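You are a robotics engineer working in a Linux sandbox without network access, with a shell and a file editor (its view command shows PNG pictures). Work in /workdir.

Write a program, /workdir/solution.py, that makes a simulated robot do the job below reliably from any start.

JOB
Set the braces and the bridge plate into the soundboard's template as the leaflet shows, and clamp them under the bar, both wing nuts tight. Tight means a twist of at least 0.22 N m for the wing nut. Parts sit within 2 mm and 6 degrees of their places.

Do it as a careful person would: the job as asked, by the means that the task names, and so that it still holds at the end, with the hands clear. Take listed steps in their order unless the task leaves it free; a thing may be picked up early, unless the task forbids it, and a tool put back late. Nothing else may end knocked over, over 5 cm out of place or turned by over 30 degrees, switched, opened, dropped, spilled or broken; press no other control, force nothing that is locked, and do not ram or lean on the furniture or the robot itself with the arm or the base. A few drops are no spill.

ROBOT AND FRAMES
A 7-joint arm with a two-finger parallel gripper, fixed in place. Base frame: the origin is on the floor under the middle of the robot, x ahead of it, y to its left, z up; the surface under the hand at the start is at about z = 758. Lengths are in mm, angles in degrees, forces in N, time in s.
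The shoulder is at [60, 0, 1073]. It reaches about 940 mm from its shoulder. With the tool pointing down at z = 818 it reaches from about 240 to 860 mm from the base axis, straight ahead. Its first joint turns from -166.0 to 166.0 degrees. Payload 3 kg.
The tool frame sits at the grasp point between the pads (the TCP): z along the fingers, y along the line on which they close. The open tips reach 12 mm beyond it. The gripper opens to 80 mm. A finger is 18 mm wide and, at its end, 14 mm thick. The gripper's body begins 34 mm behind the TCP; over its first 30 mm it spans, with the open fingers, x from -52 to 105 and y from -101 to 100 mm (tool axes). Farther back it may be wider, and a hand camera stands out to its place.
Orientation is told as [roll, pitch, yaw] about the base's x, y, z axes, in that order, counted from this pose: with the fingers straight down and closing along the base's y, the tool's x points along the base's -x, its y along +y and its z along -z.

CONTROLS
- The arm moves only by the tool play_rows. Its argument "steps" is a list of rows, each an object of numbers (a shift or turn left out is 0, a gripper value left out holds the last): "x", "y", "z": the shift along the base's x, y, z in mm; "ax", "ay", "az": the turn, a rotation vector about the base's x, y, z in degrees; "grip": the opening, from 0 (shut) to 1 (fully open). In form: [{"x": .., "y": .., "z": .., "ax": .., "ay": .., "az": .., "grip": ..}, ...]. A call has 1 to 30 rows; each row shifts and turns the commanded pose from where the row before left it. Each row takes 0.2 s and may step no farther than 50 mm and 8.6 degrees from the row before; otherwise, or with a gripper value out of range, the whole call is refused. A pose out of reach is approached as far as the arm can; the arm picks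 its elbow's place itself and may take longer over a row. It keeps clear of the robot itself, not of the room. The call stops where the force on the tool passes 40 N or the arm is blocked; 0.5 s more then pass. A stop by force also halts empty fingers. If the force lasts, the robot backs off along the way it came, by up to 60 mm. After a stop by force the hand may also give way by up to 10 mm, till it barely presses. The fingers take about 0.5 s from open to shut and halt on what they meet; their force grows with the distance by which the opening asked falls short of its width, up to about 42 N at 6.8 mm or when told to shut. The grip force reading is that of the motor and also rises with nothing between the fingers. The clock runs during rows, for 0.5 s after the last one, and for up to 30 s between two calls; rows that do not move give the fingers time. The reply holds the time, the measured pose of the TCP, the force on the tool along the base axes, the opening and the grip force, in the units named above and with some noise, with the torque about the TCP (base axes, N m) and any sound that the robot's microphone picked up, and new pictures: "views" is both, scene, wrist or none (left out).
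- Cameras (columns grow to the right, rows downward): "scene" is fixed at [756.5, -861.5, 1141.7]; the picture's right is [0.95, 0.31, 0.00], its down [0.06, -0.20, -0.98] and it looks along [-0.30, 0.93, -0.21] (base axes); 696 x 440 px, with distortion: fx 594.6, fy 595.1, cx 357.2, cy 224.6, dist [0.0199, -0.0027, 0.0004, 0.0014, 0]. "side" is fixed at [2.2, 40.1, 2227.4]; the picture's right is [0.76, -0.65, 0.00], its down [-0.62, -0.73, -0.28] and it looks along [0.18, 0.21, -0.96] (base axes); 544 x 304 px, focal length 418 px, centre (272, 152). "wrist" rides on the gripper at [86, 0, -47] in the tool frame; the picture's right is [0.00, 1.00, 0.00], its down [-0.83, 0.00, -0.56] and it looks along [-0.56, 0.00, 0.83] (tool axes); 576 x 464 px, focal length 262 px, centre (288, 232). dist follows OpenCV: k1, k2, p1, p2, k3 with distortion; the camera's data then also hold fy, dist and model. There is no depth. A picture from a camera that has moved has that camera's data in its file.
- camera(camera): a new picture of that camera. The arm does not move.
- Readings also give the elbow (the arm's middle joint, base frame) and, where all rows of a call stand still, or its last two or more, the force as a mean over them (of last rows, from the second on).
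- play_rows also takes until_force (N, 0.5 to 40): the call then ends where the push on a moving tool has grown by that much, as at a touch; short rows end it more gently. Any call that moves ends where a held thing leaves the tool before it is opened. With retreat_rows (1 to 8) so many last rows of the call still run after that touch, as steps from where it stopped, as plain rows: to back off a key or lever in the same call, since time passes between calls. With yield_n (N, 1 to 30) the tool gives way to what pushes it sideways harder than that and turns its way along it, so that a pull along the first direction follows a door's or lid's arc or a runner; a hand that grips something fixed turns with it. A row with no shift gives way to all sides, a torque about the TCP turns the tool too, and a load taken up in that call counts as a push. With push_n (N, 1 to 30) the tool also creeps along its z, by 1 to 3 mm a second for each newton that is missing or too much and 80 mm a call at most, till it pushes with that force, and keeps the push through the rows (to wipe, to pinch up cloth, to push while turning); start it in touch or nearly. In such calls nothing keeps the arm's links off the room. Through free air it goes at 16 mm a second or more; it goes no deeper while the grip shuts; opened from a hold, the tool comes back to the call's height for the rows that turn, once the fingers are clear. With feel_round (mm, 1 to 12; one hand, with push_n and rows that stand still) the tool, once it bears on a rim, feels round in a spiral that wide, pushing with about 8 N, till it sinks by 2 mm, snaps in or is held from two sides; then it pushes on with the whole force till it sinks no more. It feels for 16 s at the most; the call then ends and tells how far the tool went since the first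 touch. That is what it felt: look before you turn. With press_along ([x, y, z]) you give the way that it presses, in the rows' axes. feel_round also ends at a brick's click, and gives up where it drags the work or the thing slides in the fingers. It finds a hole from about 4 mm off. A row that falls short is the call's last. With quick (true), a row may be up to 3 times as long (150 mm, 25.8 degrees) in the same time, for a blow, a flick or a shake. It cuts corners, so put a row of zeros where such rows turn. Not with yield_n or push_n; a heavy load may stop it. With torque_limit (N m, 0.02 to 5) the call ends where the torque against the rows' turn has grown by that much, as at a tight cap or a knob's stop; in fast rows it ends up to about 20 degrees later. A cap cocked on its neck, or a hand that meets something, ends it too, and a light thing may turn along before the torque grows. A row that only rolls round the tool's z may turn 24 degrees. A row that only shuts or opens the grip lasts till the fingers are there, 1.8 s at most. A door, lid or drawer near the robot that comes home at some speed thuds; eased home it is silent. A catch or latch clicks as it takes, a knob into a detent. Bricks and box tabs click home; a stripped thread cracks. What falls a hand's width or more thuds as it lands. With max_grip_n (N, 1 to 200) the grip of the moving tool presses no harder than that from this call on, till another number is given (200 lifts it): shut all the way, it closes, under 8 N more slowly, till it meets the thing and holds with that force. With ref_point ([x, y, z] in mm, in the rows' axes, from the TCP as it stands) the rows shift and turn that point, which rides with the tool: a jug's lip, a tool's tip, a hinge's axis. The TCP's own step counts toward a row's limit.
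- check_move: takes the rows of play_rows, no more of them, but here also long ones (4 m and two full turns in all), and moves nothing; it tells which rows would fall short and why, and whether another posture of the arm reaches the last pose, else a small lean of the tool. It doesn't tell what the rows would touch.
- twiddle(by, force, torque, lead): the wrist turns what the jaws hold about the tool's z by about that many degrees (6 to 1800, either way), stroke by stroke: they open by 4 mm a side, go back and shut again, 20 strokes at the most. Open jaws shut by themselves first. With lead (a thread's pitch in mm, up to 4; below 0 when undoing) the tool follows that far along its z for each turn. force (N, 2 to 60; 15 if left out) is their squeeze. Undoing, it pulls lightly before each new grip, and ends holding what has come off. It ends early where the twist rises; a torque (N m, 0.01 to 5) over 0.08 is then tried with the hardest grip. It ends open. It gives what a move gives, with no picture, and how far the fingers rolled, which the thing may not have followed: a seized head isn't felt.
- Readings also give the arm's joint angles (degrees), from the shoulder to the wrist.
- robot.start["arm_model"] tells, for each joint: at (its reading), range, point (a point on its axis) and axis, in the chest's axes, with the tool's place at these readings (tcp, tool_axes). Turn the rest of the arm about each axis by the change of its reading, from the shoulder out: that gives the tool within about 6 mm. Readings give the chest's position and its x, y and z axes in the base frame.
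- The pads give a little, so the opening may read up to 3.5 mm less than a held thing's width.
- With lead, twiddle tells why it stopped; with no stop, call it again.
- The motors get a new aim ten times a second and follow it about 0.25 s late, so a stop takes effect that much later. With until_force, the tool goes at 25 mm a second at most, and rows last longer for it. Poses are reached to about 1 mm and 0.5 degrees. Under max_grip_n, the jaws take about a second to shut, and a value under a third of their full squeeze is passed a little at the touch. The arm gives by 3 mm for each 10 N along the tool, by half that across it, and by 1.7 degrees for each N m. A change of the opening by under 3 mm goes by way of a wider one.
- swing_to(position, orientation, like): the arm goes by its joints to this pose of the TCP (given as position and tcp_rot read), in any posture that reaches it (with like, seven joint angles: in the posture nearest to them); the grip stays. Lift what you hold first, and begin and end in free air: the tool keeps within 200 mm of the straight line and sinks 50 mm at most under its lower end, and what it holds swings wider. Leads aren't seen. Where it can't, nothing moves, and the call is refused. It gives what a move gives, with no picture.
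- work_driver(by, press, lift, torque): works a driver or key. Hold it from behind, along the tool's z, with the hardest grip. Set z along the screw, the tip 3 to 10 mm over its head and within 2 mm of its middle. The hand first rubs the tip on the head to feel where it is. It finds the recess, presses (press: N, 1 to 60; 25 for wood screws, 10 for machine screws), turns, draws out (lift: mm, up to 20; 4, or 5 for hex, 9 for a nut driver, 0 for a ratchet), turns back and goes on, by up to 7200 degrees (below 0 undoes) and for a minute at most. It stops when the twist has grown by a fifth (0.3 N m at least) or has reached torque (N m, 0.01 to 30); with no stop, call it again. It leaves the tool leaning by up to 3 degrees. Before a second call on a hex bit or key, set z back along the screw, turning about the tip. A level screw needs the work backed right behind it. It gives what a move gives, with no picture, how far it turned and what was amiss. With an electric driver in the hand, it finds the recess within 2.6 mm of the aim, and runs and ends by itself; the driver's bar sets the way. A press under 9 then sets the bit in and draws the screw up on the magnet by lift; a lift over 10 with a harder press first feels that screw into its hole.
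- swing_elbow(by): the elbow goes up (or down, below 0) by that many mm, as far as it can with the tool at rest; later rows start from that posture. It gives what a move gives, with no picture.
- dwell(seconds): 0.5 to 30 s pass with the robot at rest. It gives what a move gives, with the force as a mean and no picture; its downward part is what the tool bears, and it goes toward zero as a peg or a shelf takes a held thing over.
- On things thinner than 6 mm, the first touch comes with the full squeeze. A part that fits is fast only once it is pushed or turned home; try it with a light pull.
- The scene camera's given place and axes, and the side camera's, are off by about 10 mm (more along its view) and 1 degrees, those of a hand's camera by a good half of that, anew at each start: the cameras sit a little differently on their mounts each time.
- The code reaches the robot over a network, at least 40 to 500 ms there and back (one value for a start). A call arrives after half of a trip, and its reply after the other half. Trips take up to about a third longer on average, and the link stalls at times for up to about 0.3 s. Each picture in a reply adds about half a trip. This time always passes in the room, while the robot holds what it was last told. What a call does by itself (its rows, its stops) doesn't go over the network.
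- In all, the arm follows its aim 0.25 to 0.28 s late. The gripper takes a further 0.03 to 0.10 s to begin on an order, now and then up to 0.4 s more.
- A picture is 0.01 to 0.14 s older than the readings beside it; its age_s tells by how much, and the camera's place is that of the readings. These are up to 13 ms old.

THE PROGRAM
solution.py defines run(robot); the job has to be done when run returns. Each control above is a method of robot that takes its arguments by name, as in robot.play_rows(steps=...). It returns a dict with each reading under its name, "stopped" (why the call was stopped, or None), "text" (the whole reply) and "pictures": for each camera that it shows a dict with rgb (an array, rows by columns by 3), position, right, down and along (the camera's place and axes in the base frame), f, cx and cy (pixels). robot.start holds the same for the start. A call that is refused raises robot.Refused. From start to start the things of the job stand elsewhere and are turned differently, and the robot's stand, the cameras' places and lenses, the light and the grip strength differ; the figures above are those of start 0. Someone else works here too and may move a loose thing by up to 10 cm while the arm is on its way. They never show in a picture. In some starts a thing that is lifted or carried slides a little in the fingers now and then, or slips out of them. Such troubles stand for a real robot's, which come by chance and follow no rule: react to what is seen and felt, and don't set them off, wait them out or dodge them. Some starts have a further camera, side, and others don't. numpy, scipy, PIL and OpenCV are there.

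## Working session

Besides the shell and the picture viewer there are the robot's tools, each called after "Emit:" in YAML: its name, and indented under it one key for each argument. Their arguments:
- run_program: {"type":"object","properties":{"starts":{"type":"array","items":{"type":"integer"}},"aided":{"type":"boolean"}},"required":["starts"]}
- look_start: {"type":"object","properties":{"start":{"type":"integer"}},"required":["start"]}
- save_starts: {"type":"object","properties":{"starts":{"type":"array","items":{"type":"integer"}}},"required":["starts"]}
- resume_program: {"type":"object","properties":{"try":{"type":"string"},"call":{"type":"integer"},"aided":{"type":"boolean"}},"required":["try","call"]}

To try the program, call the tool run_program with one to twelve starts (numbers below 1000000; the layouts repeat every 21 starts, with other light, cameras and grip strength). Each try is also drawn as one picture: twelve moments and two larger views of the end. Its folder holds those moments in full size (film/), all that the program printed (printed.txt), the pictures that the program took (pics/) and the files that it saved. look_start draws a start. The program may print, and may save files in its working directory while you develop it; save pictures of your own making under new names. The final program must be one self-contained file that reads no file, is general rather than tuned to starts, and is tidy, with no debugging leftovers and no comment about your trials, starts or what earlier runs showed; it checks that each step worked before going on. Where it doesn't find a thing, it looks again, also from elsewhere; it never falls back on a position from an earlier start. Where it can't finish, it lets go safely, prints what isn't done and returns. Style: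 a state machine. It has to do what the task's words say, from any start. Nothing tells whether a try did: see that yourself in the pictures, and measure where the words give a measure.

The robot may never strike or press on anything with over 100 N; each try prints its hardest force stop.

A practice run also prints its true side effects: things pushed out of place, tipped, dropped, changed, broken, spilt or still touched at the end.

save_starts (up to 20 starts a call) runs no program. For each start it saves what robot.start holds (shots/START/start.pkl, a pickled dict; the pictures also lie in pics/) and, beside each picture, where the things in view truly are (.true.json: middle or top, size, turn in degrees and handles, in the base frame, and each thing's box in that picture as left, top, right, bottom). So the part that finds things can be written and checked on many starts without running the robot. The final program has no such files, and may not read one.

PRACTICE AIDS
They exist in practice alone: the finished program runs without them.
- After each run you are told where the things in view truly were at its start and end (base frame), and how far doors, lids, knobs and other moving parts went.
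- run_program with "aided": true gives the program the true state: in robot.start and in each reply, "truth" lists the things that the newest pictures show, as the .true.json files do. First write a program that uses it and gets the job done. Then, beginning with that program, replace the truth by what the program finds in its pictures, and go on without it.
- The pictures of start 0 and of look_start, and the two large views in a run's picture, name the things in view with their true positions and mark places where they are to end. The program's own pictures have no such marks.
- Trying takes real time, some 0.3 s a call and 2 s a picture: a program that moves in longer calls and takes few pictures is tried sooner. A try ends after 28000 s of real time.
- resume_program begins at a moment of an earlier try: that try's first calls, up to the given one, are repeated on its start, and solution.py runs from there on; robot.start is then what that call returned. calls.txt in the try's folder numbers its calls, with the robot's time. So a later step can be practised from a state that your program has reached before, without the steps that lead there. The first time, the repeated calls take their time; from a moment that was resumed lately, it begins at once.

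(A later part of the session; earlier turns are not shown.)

```bash
cd /workdir && ls runs | tail -12 && wc -l dev/src/*
```

```text
025_start18
026_start18
027_start18
028_start16
028_start18
028_start19
028_start7
029_start18
029_start19
030_start0
030_start5
030_start7
  284 dev/src/10_model.py
  238 dev/src/20_view.py
  290 dev/src/30_fit.py
   94 dev/src/35_trace.py
  394 dev/src/40_plan.py
  130 dev/src/50_arm.py
  519 dev/src/60_job.py
 1949 total
```

```bash
cd /workdir && cat dev/src/60_job.py
```

```text
# ---------------------------------------------------------------------------- the job

# Poses of the hand: x, y, z, heading, pitch.
CALIBRATION_POSES = [(0, -40, 250, 90, 15), (-30, -20, 170, 170, 10), (40, 0, 140, 90, 28),
                     (40, -70, 130, 90, -10), (100, -20, 170, 10, 10)]
SURVEY_POSES = [(250, -170, 250, 90, 12), (460, -170, 250, 80, 12), (450, 60, 250, 70, 12),
                (260, 70, 250, 80, 12), (-240, -150, 250, 90, 12), (-400, -150, 250, 105, 12),
                (-330, 40, 250, 110, 12)]
BOARD_POSES = [(-110, -50, 170, 90, 18), (0, 40, 170, 90, 18), (110, -50, 170, 90, 18),
               (0, -170, 170, 90, 12)]
SEARCH_SHIFTS = [(0, 0, 0, 0, 0), (50, 40, -40, -25, 5), (-50, 40, -40, 25, 5)]
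PARKING_POSE = (0, -120, 260, 90, 0)
LOOKING_GAP = 70.0
TURNING_GAP = 50.0
NEAR_SEAT = (1.5, 1.5, 2, 2, 2, 1)
MAX_SETBACKS = 10
MAX_ROUNDS = 16
MAX_STROKES = 20
NUT_SEAT = BLOCK_TOP + CLAMP.height
TIGHT = 0.4


def seats_for(kind, seat):
    """The poses in which a part fits its seat."""
    yaws = range(0, 360, 30) if kind is NUT else (0,) if kind.mark or kind is PLATE else (0, 180)
    return [seat @ pose(yaw=yaw) for yaw in yaws]


def offset_from(thing, seat):
    """How far the ends and the top of a part are from a seat at most, along x, y and z."""
    kind = thing.kind
    points = [(-kind.length / 2, 0, 0), (kind.length / 2, 0, 0), (0, 0, kind.height)]
    return np.abs(apply(thing.pose, points) - apply(seat, points)).max(0)


def is_seated(thing, seat):
    kind = thing.kind
    if kind is NUT or kind.toppled_from:
        return False
    return min(offset_from(thing, way).max() for way in seats_for(kind, seat)) < (3 if kind is CLAMP else 1.8)


def approach_height(kind):
    """How high above its seat a part is clear of what it has to go into."""
    return {BLUE: 23, CLAMP: STUD_TOP - BLOCK_TOP + 8}.get(kind, 10)


class Job:
    """A state machine. Each state is a method that does its work and returns the next state."""

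    def __init__(self, robot):
        self.arm = Arm(robot)
        self.steps = [*SLOTS, (CLAMP, CLAMP_SEAT), *((NUT, pose(x, 0, STUD_TOP)) for x in STUD_X)]
        self.slack_nuts = []    # the nuts on the studs that have yet to be found tight
        self.bench = None
        self.views = []
        self.part = self.grasp = self.slide = None
        self.hold = None        # the tool's pose in the frame of the part that it holds
        self.trail = []         # poses round which the part in work is to be looked for
        self.sources = {}       # for each kind, where a part of it was lifted from
        self.in_doubt = False   # whether the parts in the slots need a look
        self.setbacks = self.rounds = self.surveys = 0

    def run(self):
        state = self.find_board
        while state:
            try:
                state = state()
            except (Trouble, self.arm.robot.Refused) as trouble:
                print(f'{state.__name__}: {trouble}')
                self.setbacks += 1
                if state == self.finish:
                    break
                state = self.recover if self.setbacks <= MAX_SETBACKS else self.finish
        undone = [kind.name for kind, _ in self.steps] + ['tightening a wing nut'] * len(self.slack_nuts)
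        if undone:
            print('Not done:', ', '.join(undone))

    # ------------------------------------------------------------------------ helpers

    @property
    def held(self):
        return Thing(self.part.kind, self.arm.tool @ inv(self.hold))

    def travel(self, goal, gap=None):
        """Takes the hand to a pose, gently if it holds something."""
        arm = self.arm
        hand = np.r_[BODY_POINTS, finger_points(round(arm.gap)), finger_points(gap or 0)]
        if self.bench is None:
            path = arc(arm.aim, goal, arm.shoulder)
        elif self.hold is None:
            path = plan_route(arm.aim, goal, self.bench.room(), arm.shoulder, hand, 45)
        else:
            load = Thing(self.part.kind, inv(self.hold)).underside
            path = plan_route(arm.aim, goal, self.bench.room(), arm.shoulder, np.r_[hand, load], 20)
            self.trail += [tool @ inv(self.hold) for tool in path]
        arm.follow(path, [gap])
        arm.raise_elbow()

    def look_from(self, poses):
        views = []
        for tool in poses:
            self.travel(drawn_in(tool, self.arm.shoulder, self.bench and self.bench.room()), FULL_GAP)
            views.append(self.arm.look())
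        return views

    def look_round(self, place, span, sides=(-55, 55)):
        """Views from above of a stretch of some length along a pose's x axis."""
        yaw = bearing(place[:3, 0])
        heading = min((yaw, yaw + 180), key=lambda heading: abs(
            wrist_turn(hand_pose(*place[:3, 3], heading), self.arm.shoulder)))
        return self.look_from([pose(*place[:3, 3], heading) @
                               hand_pose(15 - 0.2 * span + 40 * (side == 0), side, 60 + 0.3 * span, 0)
                               for side in sides])

    def hover(self, hold):
        """Comes above a way to touch the part, and makes sure that the part is still there."""
        tool, room, fingers = self.part.stance @ hold, self.bench.room(), finger_points(LOOKING_GAP)
        height = next((h for h in (50, 65) if room.admits(raised(tool, h), fingers, 5)), 80)
        self.trail = [self.part.pose]
        self.travel(raised(tool, height), LOOKING_GAP)
        view = self.arm.look()
        slack = (0, 1, 0, 0, 0, 1) if self.part.kind is CLAMP else (1.5, 1.5, 0, 0, 0, 2)
        seen, support = fit(self.part, [view], slack, (6, 3, 1.5))
        if support < 0.15:
            raise Trouble(f'the {self.part.kind.name} is not where it was')
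        self.part.pose = seen.pose
        self.surveys = 0
        return seen.stance @ hold

    def come_near(self, tool, gap):
        """Sets the opening, and comes down to just above all that lies round the fingers' goal."""
        arm = self.arm
        above = raised(tool, 6 - self.bench.room().headroom(apply(tool, finger_points(gap)), 8))
        arm.set_gap(gap)
        arm.follow([*line(arm.aim, above, 20), above])
        arm.correct(above, 0.7)

    def come_down(self, tool, gap):
        self.come_near(tool, gap)
        self.arm.lower(tool[2, 3], 5, 5)
        if self.arm.tool[2, 3] > tool[2, 3] + 3:
            raise Trouble('something is in the way of the fingers')
        self.arm.correct(tool, 0.9)

    def check_grip(self):
        if not -3.6 < self.arm.gap - self.part.kind.width < 1.5:
            raise Trouble(f'the {self.part.kind.name} is not between the fingers')

    def let_go(self):
        self.trail = [self.held.pose]
        self.arm.set_gap(self.part.kind.width + 2 * RELEASE_SLACK)
        self.hold = None
        self.arm.rise(40)

    def step_done(self, thing):
        self.bench.seated.append(thing)
        self.steps.pop(0)
        self.trail = []
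        self.setbacks = self.rounds = 0

    def candidates(self):
        """The loose things that the next step can use."""
        return [thing for thing in self.bench.loose if thing.kind in postures(self.steps[0][0])]

    # ------------------------------------------------------------------------ looking

    def find_board(self):
        arm = self.arm
        azimuth = bearing(arm.tool[:3, 3] - arm.shoulder)
        board = spot_board(arm.first_view) if not self.setbacks else None
        for radius, turn in product((420, 540), (0, 35, -35, 70, -70, 105, -105)):
            if board is not None:
                break
            place = arm.shoulder + apply(pose(yaw=azimuth + turn), (radius, 0, 0))
            self.travel(hand_pose(*place, azimuth + turn, 10))
            board = spot_board(arm.look())
        if board is None:
            raise Trouble('the template is not seen')
        arm.adopt(board, NOMINAL_MOUNT)
        return self.calibrate

    def calibrate(self):
        self.views = self.look_from([hand_pose(*numbers) for numbers in CALIBRATION_POSES])
        self.arm.adopt(*calibrate(self.views, self.arm.board))
        return self.survey

    def survey(self):
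        """Looks over the whole bench, each time from other places."""
        shift = SEARCH_SHIFTS[self.surveys % len(SEARCH_SHIFTS)]
        poses = SURVEY_POSES + (BOARD_POSES if self.bench else [])
        views = self.views + self.look_from([hand_pose(*np.add(numbers, shift)) for numbers in poses])
        self.views = []
        self.surveys += 1
        self.bench = self.bench or Bench(views)
        wanted = [kind for kind, _ in self.steps]
        self.bench.update(views, wanted)
        if len(self.candidates()) == wanted.count(wanted[0]):
            return self.choose
        found = []
        for trail in filter(None, [self.trail, *self.bench.leads()]):
            near = near_views(views, np.mean([place[:3, 3] for place in trail], axis=0))
            if len(near) > 1:
                found.append(trace(wanted[0], trail, near, self.bench.terrain()))
        if not found:
            return self.choose
        self.part = max(found, key=lambda pair: pair[1])[0]
        self.trail = [self.part.pose]
        return self.search

    def search(self):
        """Looks closely round the trail for the next step's part."""
        kind, seat = self.steps[0]
        points = np.array([place[:3, 3] for place in self.trail])
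        middle = pose(*points.mean(0)[:2], min(points[:, 2].min(), 30), bearing(self.trail[-1][:3, 0]))
        span = min(kind.length + norm(np.ptp(points[:, :2], axis=0)) + 30, 330)
        views = self.look_round(middle, span, (-70, 0, 70))
        self.bench.loose = [thing for thing in self.bench.loose if thing is not self.part]
        terrain = self.bench.terrain()
        thing, support = trace(kind, self.trail, views, terrain)
        if kind is not NUT and norm((middle - seat)[:2, 3]) < 60:
            in_seat, its_support = fit(Thing(kind, seat), views, NEAR_SEAT, (7, 4, 2, 1.5))
            if its_support > support - 0.05 and not is_sunk(in_seat, terrain):
                thing, support = in_seat, its_support
        if support > 0.45:
            self.bench.add(thing)
        return self.choose if support > 0.45 or self.surveys else self.survey

    def choose(self):
        """Picks the part for the next step, and the way to get hold of it."""
        self.rounds += 1
        if self.rounds > MAX_ROUNDS or not self.steps + self.slack_nuts:
            return self.finish
        if self.slack_nuts:
            return self.run_nut_down
        kind, seat = self.steps[0]
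        seats, shoulder = seats_for(kind, seat), self.arm.shoulder
        rooms = {thing: self.bench.room(thing) for thing in self.candidates()}
        if not rooms:
            print(f'The {kind.name} is not found.')
            return self.survey if self.surveys < len(SEARCH_SHIFTS) else self.finish
        for thing in rooms:
            if is_seated(thing, seat):
                self.bench.loose.remove(thing)
                self.step_done(Thing(kind, seat))
                return self.choose
        if self.in_doubt:
            return self.inspect
        goals = {thing: ledges(thing.kind, seats, room, shoulder) if thing.kind.toppled_from else seats
                 for thing, room in rooms.items()}
        grasps = {thing: plan_grasp(thing, goals[thing], room, shoulder) for thing, room in rooms.items()}
        self.part = min(grasps, key=lambda thing: (
            thing.pose[2, 3] < 5, grasps[thing].cost if grasps[thing] else np.inf))
        self.grasp = grasps[self.part]
        if self.grasp and self.grasp.cost < max(17 - 3 * self.setbacks, 12):
            return self.take

        def ease(moved):
            grasp = plan_grasp(moved, goals[self.part], room, shoulder, 12)
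            return grasp and 13 - grasp.cost

        def nearness(moved):
            gain = norm(self.part.pose[:2, 3] - shoulder[:2]) - norm(moved.pose[:2, 3] - shoulder[:2])
            return gain > 45 and gain

        room, floor = rooms[self.part], self.bench.floor(self.part)
        self.slide = plan_slide(self.part, room, floor, shoulder, ease)
        if not self.slide and self.grasp:
            return self.take
        self.slide = self.slide or plan_slide(self.part, room, floor, shoulder, nearness)
        if not self.slide:
            raise Trouble(f'the hand has no room at the {kind.name}')
        return self.slide_clear

    def inspect(self):
        """Any part that has left its slot is to be set again."""
        self.in_doubt, self.part, self.trail = False, None, []
        views = self.look_from([hand_pose(*numbers) for numbers in BOARD_POSES])
        for thing in self.bench.seated[::-1]:
            seen, support = fit(thing, views_of(thing, views), NEAR_SEAT)
            if support < 0.4 or not is_seated(seen, thing.pose):
                self.bench.seated.remove(thing)
                self.steps.insert(0, (thing.kind, thing.pose))
                self.trail = [thing.pose]
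        return self.search if self.trail else self.choose

    # ------------------------------------------------------------------------ handling

    def slide_clear(self):
        """Slides a part that the fingers cannot get round into the open."""
        arm, part = self.arm, self.part
        slide, shift, goal = self.slide
        tool = self.hover(slide.hold)
        self.trail += line(part.pose, goal, 5)
        if slide.play:
            self.come_down(tool, slide.gap)
            start = arm.aim
            arm.play(line(start, shift @ start, 5), until_force=8)
            arm.follow(line(arm.aim, start, 3)[:1])
        else:
            self.come_near(tool, slide.gap)
            if not arm.lower(tool[2, 3] - 4, 2) or arm.tool[2, 3] > tool[2, 3] + 3:
                raise Trouble(f'the top of the {part.kind.name} is not felt')
            arm.press([arm.aim] * 4, 7)
            top = arm.aim
            for stage in line(top, shift @ top, 16):
                arm.press(line(arm.aim, raised(stage, arm.aim[2, 3] - top[2, 3]), 4), 7)
                if arm.tool[2, 3] < top[2, 3] - 3:
                    break
        arm.rise(30)
        return self.search

    def take(self):
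        arm, part, grasp = self.arm, self.part, self.grasp
        self.come_down(self.hover(grasp.hold), grasp.gap)
        arm.set_gap(0)
        self.check_grip()
        offset = step_between(grasp.hold, inv(part.stance) @ arm.tool)
        self.hold = pose(offset[0], 0, offset[2]) @ grasp.hold
        self.bench.loose.remove(part)
        if part.kind is BLUE and offset_from(part, grasp.seat)[:2].max() < 8:
            return self.press_home
        self.sources[part.kind] = part.stance
        arm.rise(12)
        self.check_grip()
        return self.carry

    def carry(self):
        kind = self.part.kind
        if kind is NUT:
            stud = self.steps[0][1][:3, 3]
            turn = self.stroke_end(stud) + 180 - heading_and_lean(self.hold)[0]
            self.grasp.seat = pose(*stud, turn)
            for place in way_round_board(self.held.pose[:2, 3], stud):
                turn = bearing(place - self.arm.shoulder[:2]) + 45 - heading_and_lean(self.hold)[0]
                self.travel(pose(*place, 22, turn) @ self.hold)
        self.travel(raised(self.grasp.seat @ self.hold, approach_height(kind)))
        return self.start_nut if kind is NUT else self.stand_up if kind.toppled_from else self.seat

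    def line_up(self, attempt):
        """Brings the held part just above its seat. Returns the tool's pose for the seated part."""
        arm, height = self.arm, approach_height(self.part.kind)
        if attempt:
            arm.rise(self.grasp.seat[2, 3] + height - self.held.pose[2, 3])
        self.check_grip()
        goal = self.grasp.seat @ self.hold
        above = raised(goal, height - 3)
        arm.follow([*line(arm.aim, above, 10), above])
        arm.correct(above, 0.5)
        return goal

    def stand_up(self):
        """Lets a toppled brace tip off the board's edge onto its foot."""
        self.arm.lower(self.line_up(0)[2, 3] - 3, 3)
        self.arm.rise(1)
        self.let_go()
        self.trail = [landing(self.part.kind, self.grasp.seat).pose]
        return self.search

    def push_in(self, slack):
        """Lowers the held part and feels round wherever it bears on a rim. Tells whether it is down."""
        arm, goal = self.arm, self.grasp.seat @ self.hold
        tips = apply(goal, finger_points(self.part.kind.width))
        home = goal[2, 3] + max(TEMPLATE_TOP - tips[:, 2].min(), 0)
        for _ in range(4):
            arm.lower(home - 3, 3)
            before = arm.tool[2, 3]
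            if before > home + 1:
                arm.press([arm.aim] * 2, 8, feel_round=4 if self.part.kind is CLAMP else 3)
            if norm((arm.tool - goal)[:2, 3]) > 5:
                break
            if arm.tool[2, 3] < home + slack:
                return True
            if arm.tool[2, 3] > before - 1.5:
                break
        return False

    def seat(self):
        """The blue brace gets one attempt, since lifting it again may pull the red one out."""
        for attempt in range(3):
            self.line_up(attempt)
            if self.push_in(1 + 0.5 * attempt) or self.part.kind is BLUE:
                return self.check_seated
        self.in_doubt = True
        raise Trouble(f'the {self.part.kind.name} does not go into its place')

    def press_home(self):
        """Seats the blue brace from where it hangs at the crossing."""
        arm, goal = self.arm, self.grasp.seat @ self.hold
        for _ in range(2):
            arm.play(line(arm.aim, raised(goal, arm.tool[2, 3] - goal[2, 3]), 1.5), until_force=5)
            if self.push_in(1.5):
                return self.check_seated
        self.in_doubt = True
        raise Trouble(f'the {BLUE.name} does not go into its place')

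    def check_seated(self):
        self.let_go()
        self.in_doubt = self.steps[1][0] is CLAMP
        self.part = Thing(self.part.kind, self.grasp.seat)
        self.bench.loose.append(self.part)
        views = self.look_round(self.part.pose, min(self.part.kind.length, 230))
        seen, support = fit(self.part, views, NEAR_SEAT, (7, 4, 2, 1.5))
        return self.choose if support > 0.45 and is_seated(seen, self.part.pose) else self.search

    # ------------------------------------------------------------------------ the nuts

    def stroke_end(self, stud):
        """The heading at which a clockwise stroke of the wrist ends."""
        return bearing(stud - self.arm.shoulder) - 45

    def start_nut(self):
        """Sets the nut on its stud and turns it under a light push until the thread takes it."""
        arm, axis = self.arm, self.grasp.seat[:2, 3]
        for attempt in range(3):
            goal = self.line_up(attempt)
            arm.lower(goal[2, 3] - 7, 3)
            if attempt:
                arm.press([arm.aim] * 2, 5, feel_round=2)
            arm.press(screw(arm.aim, axis, 180, 0, 8), 4)
            if arm.tool[2, 3] < goal[2, 3] - 3.5:
                nut = Thing(NUT, pose(*axis, self.held.pose[2, 3], bearing(self.held.pose[:3, 0])))
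                arm.set_gap(TURNING_GAP)
                self.hold = None
                self.step_done(nut)
                self.slack_nuts = [thing for thing in self.bench.seated[::-1] if thing.kind is NUT]
                return self.run_nut_down
            arm.rise(approach_height(NUT))
            arm.follow(screw(arm.aim, axis, -180, 0, 8))
        raise Trouble('the wing nut does not go onto its stud')

    def run_nut_down(self):
        """Half a turn at a time, with the fingers on the hub, until the nut is tight."""
        arm, nut = self.arm, self.slack_nuts[0]
        axis, last = nut.pose[:2, 3], self.stroke_end(nut.pose[:3, 3])

        def tool_at(turn):
            return hand_pose(*axis, NUT_SEAT + TIP + 4, last + turn)

        def turn_left():
            return (heading_and_lean(arm.aim)[0] - last + 60) % 360 - 60

        if norm(arm.tool[:2, 3] - axis) > 15 or arm.tool[2, 3] > STUD_TOP + 30:
            self.travel(raised(tool_at(90), 40), TURNING_GAP)
            arm.lower(tool_at(90)[2, 3], 5, 5)
        arm.follow(line(arm.aim, tool_at(turn_left()), 5))
        arm.correct(tool_at(turn_left()), 0.5)
        for _ in range(MAX_STROKES):
            turn = (bearing(nut.pose[:3, 0]) - last - 30) % 180 + 30
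            arm.follow(screw(arm.aim, axis, turn_left() - turn, arm.aim[2, 3] - tool_at(0)[2, 3], 22.5))
            arm.play([arm.aim], [0])
            if arm.gap < NUT.width - 4:
                self.bench.seated.remove(nut)
                self.slack_nuts = []
                self.steps.insert(0, (NUT, pose(*axis, STUD_TOP)))
                self.trail = [nut.pose]
                raise Trouble('the wing nut has come off its stud')
            pace = 22.5 if nut.pose[2, 3] > NUT_SEAT + 2.5 else 9
            tight = (arm.play(screw(arm.aim, axis, turn, turn * THREAD_PITCH / 360, pace), torque_limit=0.2)
                     and self.tighten(axis, turn_left() + 15))
            z = nut.pose[2, 3] - (turn - turn_left()) * THREAD_PITCH / 360
            nut.pose = pose(*axis, max(z, NUT_SEAT), last + turn_left())
            arm.set_gap(TURNING_GAP)
            if tight and z < NUT_SEAT + 4:
                arm.rise(45)
                self.slack_nuts.pop(0)
                return self.choose
            if tight:
                break
        raise Trouble('the wing nut does not get tight on the bar')

    def tighten(self, axis, angle):
        """Turns on in small steps, by an angle at most. Tells whether the nut is tight."""
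        arm = self.arm
        for tool in screw(arm.aim, axis, max(angle, 3), 0, 3):
            if arm.reading['torque'][2] > TIGHT - 0.05 and arm.twist() > TIGHT:
                return True
            arm.follow([tool])
        return False

    # ------------------------------------------------------------------------ trouble and end

    def clear_hand(self):
        """Sets what the hand holds down where it came from, and lifts the empty hand."""
        arm = self.arm
        if self.hold is not None and arm.gap > self.part.kind.width - 3.6:
            back = self.sources[self.part.kind] @ self.hold
            self.travel(raised(back, 15))
            arm.lower(back[2, 3] - 4, 3)
            self.let_go()
        elif self.hold is not None:
            self.trail = last_stretch(self.trail, self.held.pose)
        elif arm.gap > 1:
            arm.set_gap(arm.gap + 2 * RELEASE_SLACK)
        self.hold = None
        arm.rise(max(130 - arm.tool[2, 3], 0) if self.bench else 0)

    def recover(self):
        had_part = self.hold is not None
        self.clear_hand()
        self.arm.unwind()
        if self.bench is None:
            self.arm.adopt(np.eye(4), NOMINAL_MOUNT)
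            return self.find_board
        return self.run_nut_down if self.slack_nuts else self.search if had_part else self.survey

    def finish(self):
        try:
            self.clear_hand()
        except Trouble:
            self.arm.lower(TIP, 3, 5)
            self.arm.set_gap(self.arm.gap + 2 * RELEASE_SLACK)
            self.hold = None
        if self.bench:
            self.travel(hand_pose(*PARKING_POSE), FULL_GAP)


def run(robot):
    Job(robot).run()
```

```bash
cd /workdir && cat dev/src/40_plan.py
```

```text
# ---------------------------------------------------------------------------- planning

WORK_AREA = (620.0, 350.0)
CLUTTER_HEIGHT = 30.0
MAX_STRETCH = 708.0
MAX_WRIST_TURN = 140.0
RELEASE_SLACK = 2.5
OVERHANG = 1.5
# The gripper's body, the box on its one side, the camera on its other, and the wrist.
BODY_POINTS = np.concatenate([
    *(lattice((-x, x), (-y, y), (z, z), 8)
      for x, y, z in ((19, 96, -34), (23, 102, -43), (27, 102, -65), (32, 102, -100))),
    lattice((-53, -28), (-19, 19), (-84, -43), 9),
    *(lattice((x, x), (-19, 19), (z, z), 8) for x, z in (
        (40, -78), (55, -70), (68, -60), (78, -53), (88, -46), (98, -56), (108, -68), (92, -86))),
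    *(at_height(circle(58, 12), z) for z in (-110, -180, -260))])


@cache
def finger_points(gap):
    """Points on the tips and the outer faces of the fingers."""
    points = []
    for z, inner, outer, half in FINGER_LEVELS[:3]:
        points.append(lattice((-half, half), (gap / 2 + inner, gap / 2 + outer), (z, z), 2.5))
    points.append(lattice((-10, 10), (gap / 2 + 2, gap / 2 + 22), (-16, -16), 4))
    points = np.concatenate(points)
    return np.r_[points, points * (1, -1, 1)]


def within_reach(tool, shoulder):
    return (stretch(tool, shoulder) < MAX_STRETCH and norm((tool[:3, 3] - shoulder)[:2]) > 230
            and abs(wrist_turn(tool, shoulder)) < MAX_WRIST_TURN)


def strain(tool, shoulder):
    """A cost for poses near the limits of the arm."""
    return (max(stretch(tool, shoulder) - 660, 0) / 6 +
            max(abs(wrist_turn(tool, shoulder)) - 110, 0) / 10)


class Bench:
    """What is known to stand where."""

    def __init__(self, views):
        free = carve(views, 0)[0]
        wall, front = np.argmax(free.sum(0) > 60), np.argmax(free.sum(1) > 200)
        right, back = (WORK_AREA - MAP_ORIGIN).astype(int)
        leaflet = find_leaflet(free)
        self.surface = np.zeros(MAP_SHAPE, bool)
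        self.surface[front + 3:, wall + 3:] = True
        stand = apply(leaflet, lattice((-212, 212), (0, 200), (0, 0), 500))
        self.surface &= ~footprint([FIXTURE[0].corners, stand], 2)
        self.region = self.surface.copy()
        self.region[back:] = self.region[:, right:] = False
        self.fixed = np.zeros(MAP_SHAPE, np.float32)
        self.fixed[:, :wall] = 2000
        for depth in range(0, 140, 3):
            step = apply(leaflet, lattice((-214, 214), (depth, 200), (0, 0), 500))
            self.fixed[footprint([step])] = (depth + 3) / LEAFLET_SLOPE
        for solid in FIXTURE:
            self.fixed[footprint([solid.corners])] = solid.corners[:, 2].max()
        for polygon, height in ((TEMPLATE, TEMPLATE_TOP), (SOUND_HOLE, BOARD_TOP)):
            cv2.fillPoly(self.fixed, [np.round(polygon - MAP_ORIGIN).astype(np.int32)], height)
        self.loose, self.seated, self.rests = [], [], []
        self.clutter = np.zeros(MAP_SHAPE, bool)

    def update(self, views, wanted):
        """Replaces the loose things by those that the views show."""
        self.loose = find_things(views, wanted, self.region)
        for thing in self.loose:
            if thing.kind is PLATE and thing.pose[2, 3] > REST.height / 2:
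                self.rests = [Thing(REST, raised(thing.pose, -REST.height))]
        known = footprint([c for thing in self.loose + self.rests for c in thing.corners], 9)
        self.clutter = grown(grown(carve(views, 3)[1] & self.surface & ~known, -2), 3)

    def add(self, thing):
        self.loose.append(thing)
        self.clutter &= ~footprint(thing.corners, 16)

    def leads(self):
        """Trails for a part that is missing: through unknown things, and all over the board."""
        count, _, stats, centres = cv2.connectedComponentsWithStats(np.uint8(self.clutter & self.region))
        yaws = range(0, 180, 10)
        trails = [[pose(*centres[i] + MAP_ORIGIN, 0, yaw) for yaw in yaws]
                  for i in range(1, count) if stats[i, 4] > 150]
        return trails + [[pose(*point, yaw) for point in lattice((x, x + 100), (y, y + 120), (24, 24), 25)
                          for yaw in yaws] for x in (-230, -110, 10, 130) for y in (-130, 10)]

    def floor(self, thing):
        """The map of where a thing may be slid to."""
        level = self.surface if thing.pose[2, 3] < 5 else self.fixed == TEMPLATE_TOP
        return level | footprint(thing.corners, 4)

    def terrain(self, without=None):
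        """The heights of all that is known."""
        heights = self.fixed.copy()
        for thing in self.loose + self.seated + self.rests:
            for solid, corners in zip(thing.kind.solids, thing.corners) if thing is not without else ():
                cells = footprint([corners])
                places = at_height(np.argwhere(cells)[:, ::-1] + MAP_ORIGIN, 0)
                tops = [(apply(thing.pose, face[0]) - places) @ normal / normal[2] for face, normal
                        in zip(solid.faces, solid.normals @ thing.pose[:3, :3].T) if normal[2] > 0.5]
                heights[cells] = np.maximum(heights[cells], np.min(tops, axis=0))
        return heights

    def room(self, without=None):
        return Room(np.maximum(self.terrain(without), np.float32(CLUTTER_HEIGHT) * self.clutter))


class Room:
    """A height map for keeping the hand clear."""

    def __init__(self, heights):
        self.heights, self.padded = heights, {}

    def headroom(self, points, margin):
        """How high the lowest of some points is above what lies within a margin of it."""
        if margin not in self.padded:
            kernel = cv2.getStructuringElement(cv2.MORPH_ELLIPSE, (2 * margin + 1,) * 2)
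            self.padded[margin] = cv2.dilate(self.heights, kernel)
        return np.min(points[:, 2] - sample(self.padded[margin], points[:, :2] - MAP_ORIGIN))

    def admits(self, tool, fingers, margin):
        return (self.headroom(apply(tool, fingers), margin) > 0.3 and
                self.headroom(apply(tool, BODY_POINTS), margin + 2) > 2)


def wrist_turn(tool, shoulder):
    """How far the wrist is turned from the middle of its range."""
    return wrap(heading_and_lean(tool)[0] - bearing(tool[:3, 3] - shoulder) - 45)


def stretch(tool, shoulder):
    """The least distance from the shoulder to the wrist at which the arm holds this pose."""
    offset = tool[:3, 3] - 207 * tool[:3, 2] - shoulder
    along = offset @ tool[:3, 2]
    return float(np.hypot(along, np.sqrt(max(offset @ offset - along ** 2, 0)) - 88))


def drawn_in(tool, shoulder, room=None):
    """A pose for looking, moved toward the robot until it is within reach and clear."""
    for _ in range(30):
        if stretch(tool, shoulder) < MAX_STRETCH - 3 and (
                room is None or room.admits(tool, finger_points(FULL_GAP), 10)):
            break
        back = (shoulder - tool[:3, 3])[:2]
        tool = pose(*back / norm(back) * 10, 3) @ tool
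    return tool


def line(start, goal, pace=45.0):
    """A straight path with at most that many mm from pose to pose."""
    step = step_between(start, goal)
    count = int(max(norm(step[:3]) / pace, norm(step[3:]) / 8)) + 1
    return [stepped(start, step * k / count) for k in range(1, count + 1)]


def screw(start, axis, angle, sink, pace):
    """A clockwise turn about a vertical axis, with at most that many degrees from pose to pose."""
    count = int(np.ceil(abs(angle) / pace))
    return [pose(*axis, -sink * k / count, -angle * k / count) @ pose(*-axis) @ start
            for k in range(1, count + 1)]


def arc(start, goal, shoulder, inward=0.0, pace=45.0):
    """A path that swings round the shoulder and keeps the wrist within its range."""
    def polar(tool):
        offset = tool[:3, 3] - shoulder
        return np.r_[norm(offset[:2]), bearing(offset), offset[2], wrist_turn(tool, shoulder),
                     heading_and_lean(tool)[1]]

    def cartesian(share):
        radius, azimuth, z, turn, *lean = first + share * change
        radius -= inward * np.sin(np.pi * share)
        place = shoulder + apply(pose(z=z, yaw=azimuth), (radius, 0, 0))
        return stepped(hand_pose(*place, azimuth + turn + 45), np.r_[0, 0, 0, lean])

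    first, change = polar(start), polar(goal) - polar(start)
    change[1] = wrap(change[1])
    sweep = np.radians(change[1]) * max(first[0], first[0] + change[0])
    length = norm([abs(change[0]) + np.pi * inward, sweep, change[2]])
    turn = np.hypot(change[1] + change[3], norm(change[4:]))
    count = int(max(length, 6 * turn) / pace) + 1
    return [cartesian(k / count) for k in range(1, count + 1)]


def plan_route(start, goal, room, shoulder, points, pace):
    """The lowest clear way up, across and down for some points of the tool frame."""
    low, high = sorted((start[2, 3], goal[2, 3]))
    options = product((0, 12, 25, 40, 60, 90, 130, 180, 240), (0, 60, 130, 200))
    for lift, inward in sorted(options, key=lambda option: option[0] + option[1] / 2):
        ends = [raised(end, max(min(high, 80) + lift - end[2, 3], 0)) for end in (start, goal)]
        fine = arc(*ends, shoulder, inward, 12)
        margin = [min(10, 1 + min(k, len(fine) - 1 - k)) for k in range(len(fine))]
        if all(norm((tool[:3, 3] - shoulder)[:2]) > 220 and room.headroom(apply(tool, points), m) > 7
               for tool, m in zip(fine, margin)):
            return (line(start, ends[0], pace) + [ends[0]] + arc(*ends, shoulder, inward, pace) +
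                    [ends[1]] + line(ends[1], goal, pace))
    raise Trouble('no clear way is found')


def way_round_board(start, stud):
    """Places over the level bench by which a nut gets to a stud; a fall does least harm there."""
    side = np.sign(stud[0])
    if norm(start, np.inf) < 225 and abs(start[1]) < 142:
        return []
    front = [(x, -185) for x in side * np.array([-265, 0, 265]) if side * x > side * start[0]]
    return np.array([*front * bool(side * start[0] < 225 and (start[1] < 142 or side * start[0] < 0)),
                     (side * 265, 0)])


def last_stretch(trail, end):
    """The poses of a trail that led up to a pose on it. A fall is noticed about that late."""
    distances = np.array([norm(step_between(place, end)) for place in trail])
    return [place for place, distance in zip(trail[:distances.argmin()], distances) if distance < 110] + [end]


@dataclass
class Grasp:
    """The tool's pose in the part's frame, the opening to come with, and where the part goes."""
    hold: np.ndarray
    gap: float
    seat: np.ndarray
    cost: float


@cache
def holds(kind):
    """Ways to grip a part across its width, the best first, with their costs."""
    limit, tips, skews = kind.length / 2 - 12, (5.5, 10.5), (0,)
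    if kind is NUT:
        limit, tips, skews = 0, (2,), (0, -14, 14, -28, 28)
    elif kind is PLATE:
        limit, tips = 10, (2,)
    elif kind is CLAMP:
        limit = 45
    elif kind.toppled_from:
        limit, tips = kind.length / 2 - taper(kind.length) - 4, (2,)
    offsets = np.arange(-(limit // 5), limit // 5 + 1) * 5
    # Gripped far from its notch, the blue brace pivots in the fingers and jams at the crossing.
    best_x, weight = {CLAMP: (0, 0.3), BLUE: (10, 0.2)}.get(kind, (0, 0.06))
    ways = []
    for x, tip, skew, way, pitch in product(offsets, tips, skews, (1, -1), range(-40, 41, 8)):
        slant = abs(np.sin(np.radians(pitch)))
        depth = min(kind.top(x - 5), kind.top(x + 5)) - tip - 0.5 * PAD_HALF_WIDTH * slant
        if depth < 2.8 or kind.mark and abs(x - NOTCH_X) < 12:
            continue
        cost = abs(x - best_x) * weight + abs(pitch) / 4 + abs(skew) / 7 + max(8 - depth, 0)
        tips_pose = hand_pose(x, 0, tip + PAD_HALF_WIDTH * slant, 90 - 90 * way + skew, pitch)
        ways.append((tips_pose @ pose(z=-TIP), cost))
    return sorted(ways, key=lambda pair: pair[1])


def plan_grasp(thing, seats, room, shoulder, limit=np.inf):
    """The best grasp under a cost that suits both where a part lies and one of its seats."""
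    kind, stance, best = thing.kind, thing.stance, None
    margins = {5: 0, 3: 2, 2: 6, 1: 14}
    closed = finger_points(kind.width + 2 * RELEASE_SLACK)
    opened = {margin: finger_points(kind.width + 2 * margin + 2) for margin in margins}
    for hold, cost in holds(kind):
        if cost >= limit:
            break
        lift = np.clip(0.5 - room.headroom(apply(stance @ hold, opened[1]), 1), 0, 2)
        hold, cost = raised(hold, lift), cost + 2 * lift
        tool = stance @ hold
        if not (room.admits(tool, opened[1], 1) and within_reach(tool, shoulder)):
            continue
        margin = next(m for m in margins if room.admits(tool, opened[m], m))
        for seat in seats:
            there = raised(seat @ hold, 2 if kind is PLATE else 0)
            spare = next((m for m in margins if room.admits(there, closed, m)), None)
            if spare and within_reach(there, shoulder):
                total = (cost + margins[margin] + margins[spare] / 2 +
                         strain(tool, shoulder) + strain(there, shoulder))
                if total < limit:
                    best, limit = Grasp(hold, kind.width + 2 * margin + 2, seat, total), total
    return best


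def landing(kind, ledge):
    """The brace on its foot, as it comes down from a ledge."""
    return Thing(kind.toppled_from, ledge @ pose(0, -9, -BOARD_TOP))


def ledges(kind, seats, room, shoulder):
    """Poses in which a toppled brace juts out over the board's edge, its foot outward.

    Let go there, it tips off and makes a quarter turn on its way down to the bench.
    """
    length, width = BOARD_SIZE
    ways = [pose(yaw=yaw) @ pose(x, -across / 2 - OVERHANG, BOARD_TOP)
            for yaw, (along, across) in zip(range(0, 360, 90), [(length, width), (width, length)] * 2)
            for x in np.linspace(15 - along / 2, along / 2 - 15, 7)]
    strip = lattice((-kind.length / 2 - 5, kind.length / 2 + 5), (-25, -4), (1 - BOARD_TOP,) * 2, 4)
    clear = [way for way in ways if room.headroom(apply(way, strip), 3) > 0 and
             room.headroom(Thing(kind, way).underside, 3) > -1]
    return [way for way in clear if plan_grasp(landing(kind, way), seats, room, shoulder, 12)] or clear


@dataclass
class Slide:
    """A way to slide a part: the fingers press on its top, or they rake it along from one side.

    It holds the tool's first pose and the directions to go in, both in the part's frame. A rake
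    goes some way (the play) before the part has turned to it (by the skew) and moves along.
    """
    hold: np.ndarray
    gap: float
    angles: tuple
    play: float = 0.0
    skew: float = 0.0
    may_topple: bool = False


@cache
def rakes(kind):
    """Ways to push on a part's flank with the sides of both fingers, the best first.

    A tall part tilts until it lies against fingers that lean over it.
    """
    gap = float(np.clip(kind.length - 46, 4, 70))
    ways = []
    for x, side, skew, way, lean in product(
            (0, -gap / 3, gap / 3), (90, -90), (0, -12, 12, -24, 24), (1, -1), range(0, 33, 8)):
        play = (6 + (gap / 2 + 14 + abs(x)) * abs(np.tan(np.radians(skew))) +
                (kind.height - 2) * np.tan(np.radians(lean)))
        tool = (pose(yaw=skew) @ pose(x, yaw=side) @
                hand_pose(1 - play - kind.width / 2, 0, 2.5, 90 - 90 * way, way * lean) @
                pose(way * PAD_HALF_WIDTH, 0, -TIP))
        topples = np.tan(np.radians(lean)) > 0.65 * kind.width / kind.height
        ways.append((abs(x) / 4 + lean + abs(skew), Slide(tool, gap, (side + skew,), play, skew, topples)))
    return [slide for _, slide in sorted(ways, key=lambda way: way[0])]


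@cache
def presses(kind):
    """Ways to press on a part with the fingertips, the best first.

    A tall part tips over unless it goes mostly along its length.
    """
    angles = tuple(angle for angle in np.arange(28) * 90 / 7
                   if kind is NUT or abs(np.sin(np.radians(angle))) <= 0.9 * kind.width / kind.height)
    if kind is NUT:
        return [Slide(hand_pose(0, 0, kind.height, heading, pitch) @ pose(z=-TIP), 22, angles)
                for pitch in (0, -8, 8) for heading in (90, -90)]
    flat = max(kind.length / 2 - taper(kind.length) - 10, 0)
    leans = [(0, 0), *((pitch, 0) for pitch in (-10, 10, -20, 20, -30, 30)),
             *((0, roll) for roll in (-8, 8, -16, 16))]
    ways = []
    for x, y, heading, (pitch, roll) in product({0, -flat, flat}, (0, -4, 4, -8, 8), range(0, 360, 30), leans):
        if not (y and (pitch or roll)):
            lowest = pose(8 * np.sign(pitch), 12 * np.sign(roll), -TIP)
            tool = hand_pose(x, y, kind.height, heading, pitch, roll) @ lowest
            ways.append((abs(x) / 20 + abs(y) / 2 + abs(pitch) / 2 + abs(roll), Slide(tool, 0, angles)))
    return [slide for _, slide in sorted(ways, key=lambda way: way[0])]


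def plan_slide(thing, room, floor, shoulder, merit):
    """A short slide over the floor (a map) to a place that has some merit, or None.

    Returns the slide, the tool's shift and the part's new pose.
    """
    def shift(angle, distance):
        return pose(*apply(pose(yaw=bearing(thing.pose[:3, 0]) + angle), (distance, 0, 0)))

    def admitted(slide, angle=0, distance=0):
        tools = (shift(angle, d) @ stance @ slide.hold for d in np.arange(distance, -10, -10).clip(0))
        return all(within_reach(tool, shoulder) and room.admits(tool, finger_points(slide.gap), 3)
                   for tool in tools)

    stance, every = thing.stance, rakes(thing.kind)
    safe = [slide for slide in every if not slide.may_topple]
    for slides in ([slide for slide in safe if not slide.skew], safe, presses(thing.kind), every):
        slides = [slide for slide in slides if admitted(slide)]
        ways = {(angle, slide.skew) for slide in slides for angle in slide.angles}
        for distance in range(15, 140, 10):
            found = []
            for angle, skew in sorted(ways):
                moved = Thing(thing.kind, shift(angle, distance) @ stance @ pose(yaw=skew))
                points = moved.underside
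                if (room.headroom(points, min(distance // 10, 3)) < -4 or
                        not sample(floor, points[:, :2] - MAP_ORIGIN).all()):
                    ways.remove((angle, skew))
                    continue
                slide = next((slide for slide in slides if angle in slide.angles and
                              admitted(slide, angle, distance + slide.play)), None)
                value = slide and merit(moved)
                if value:
                    found.append((value, slide, shift(angle, distance + slide.play), moved.pose))
            if found:
                return max(found, key=lambda way: way[0])[1:]
    return None
```

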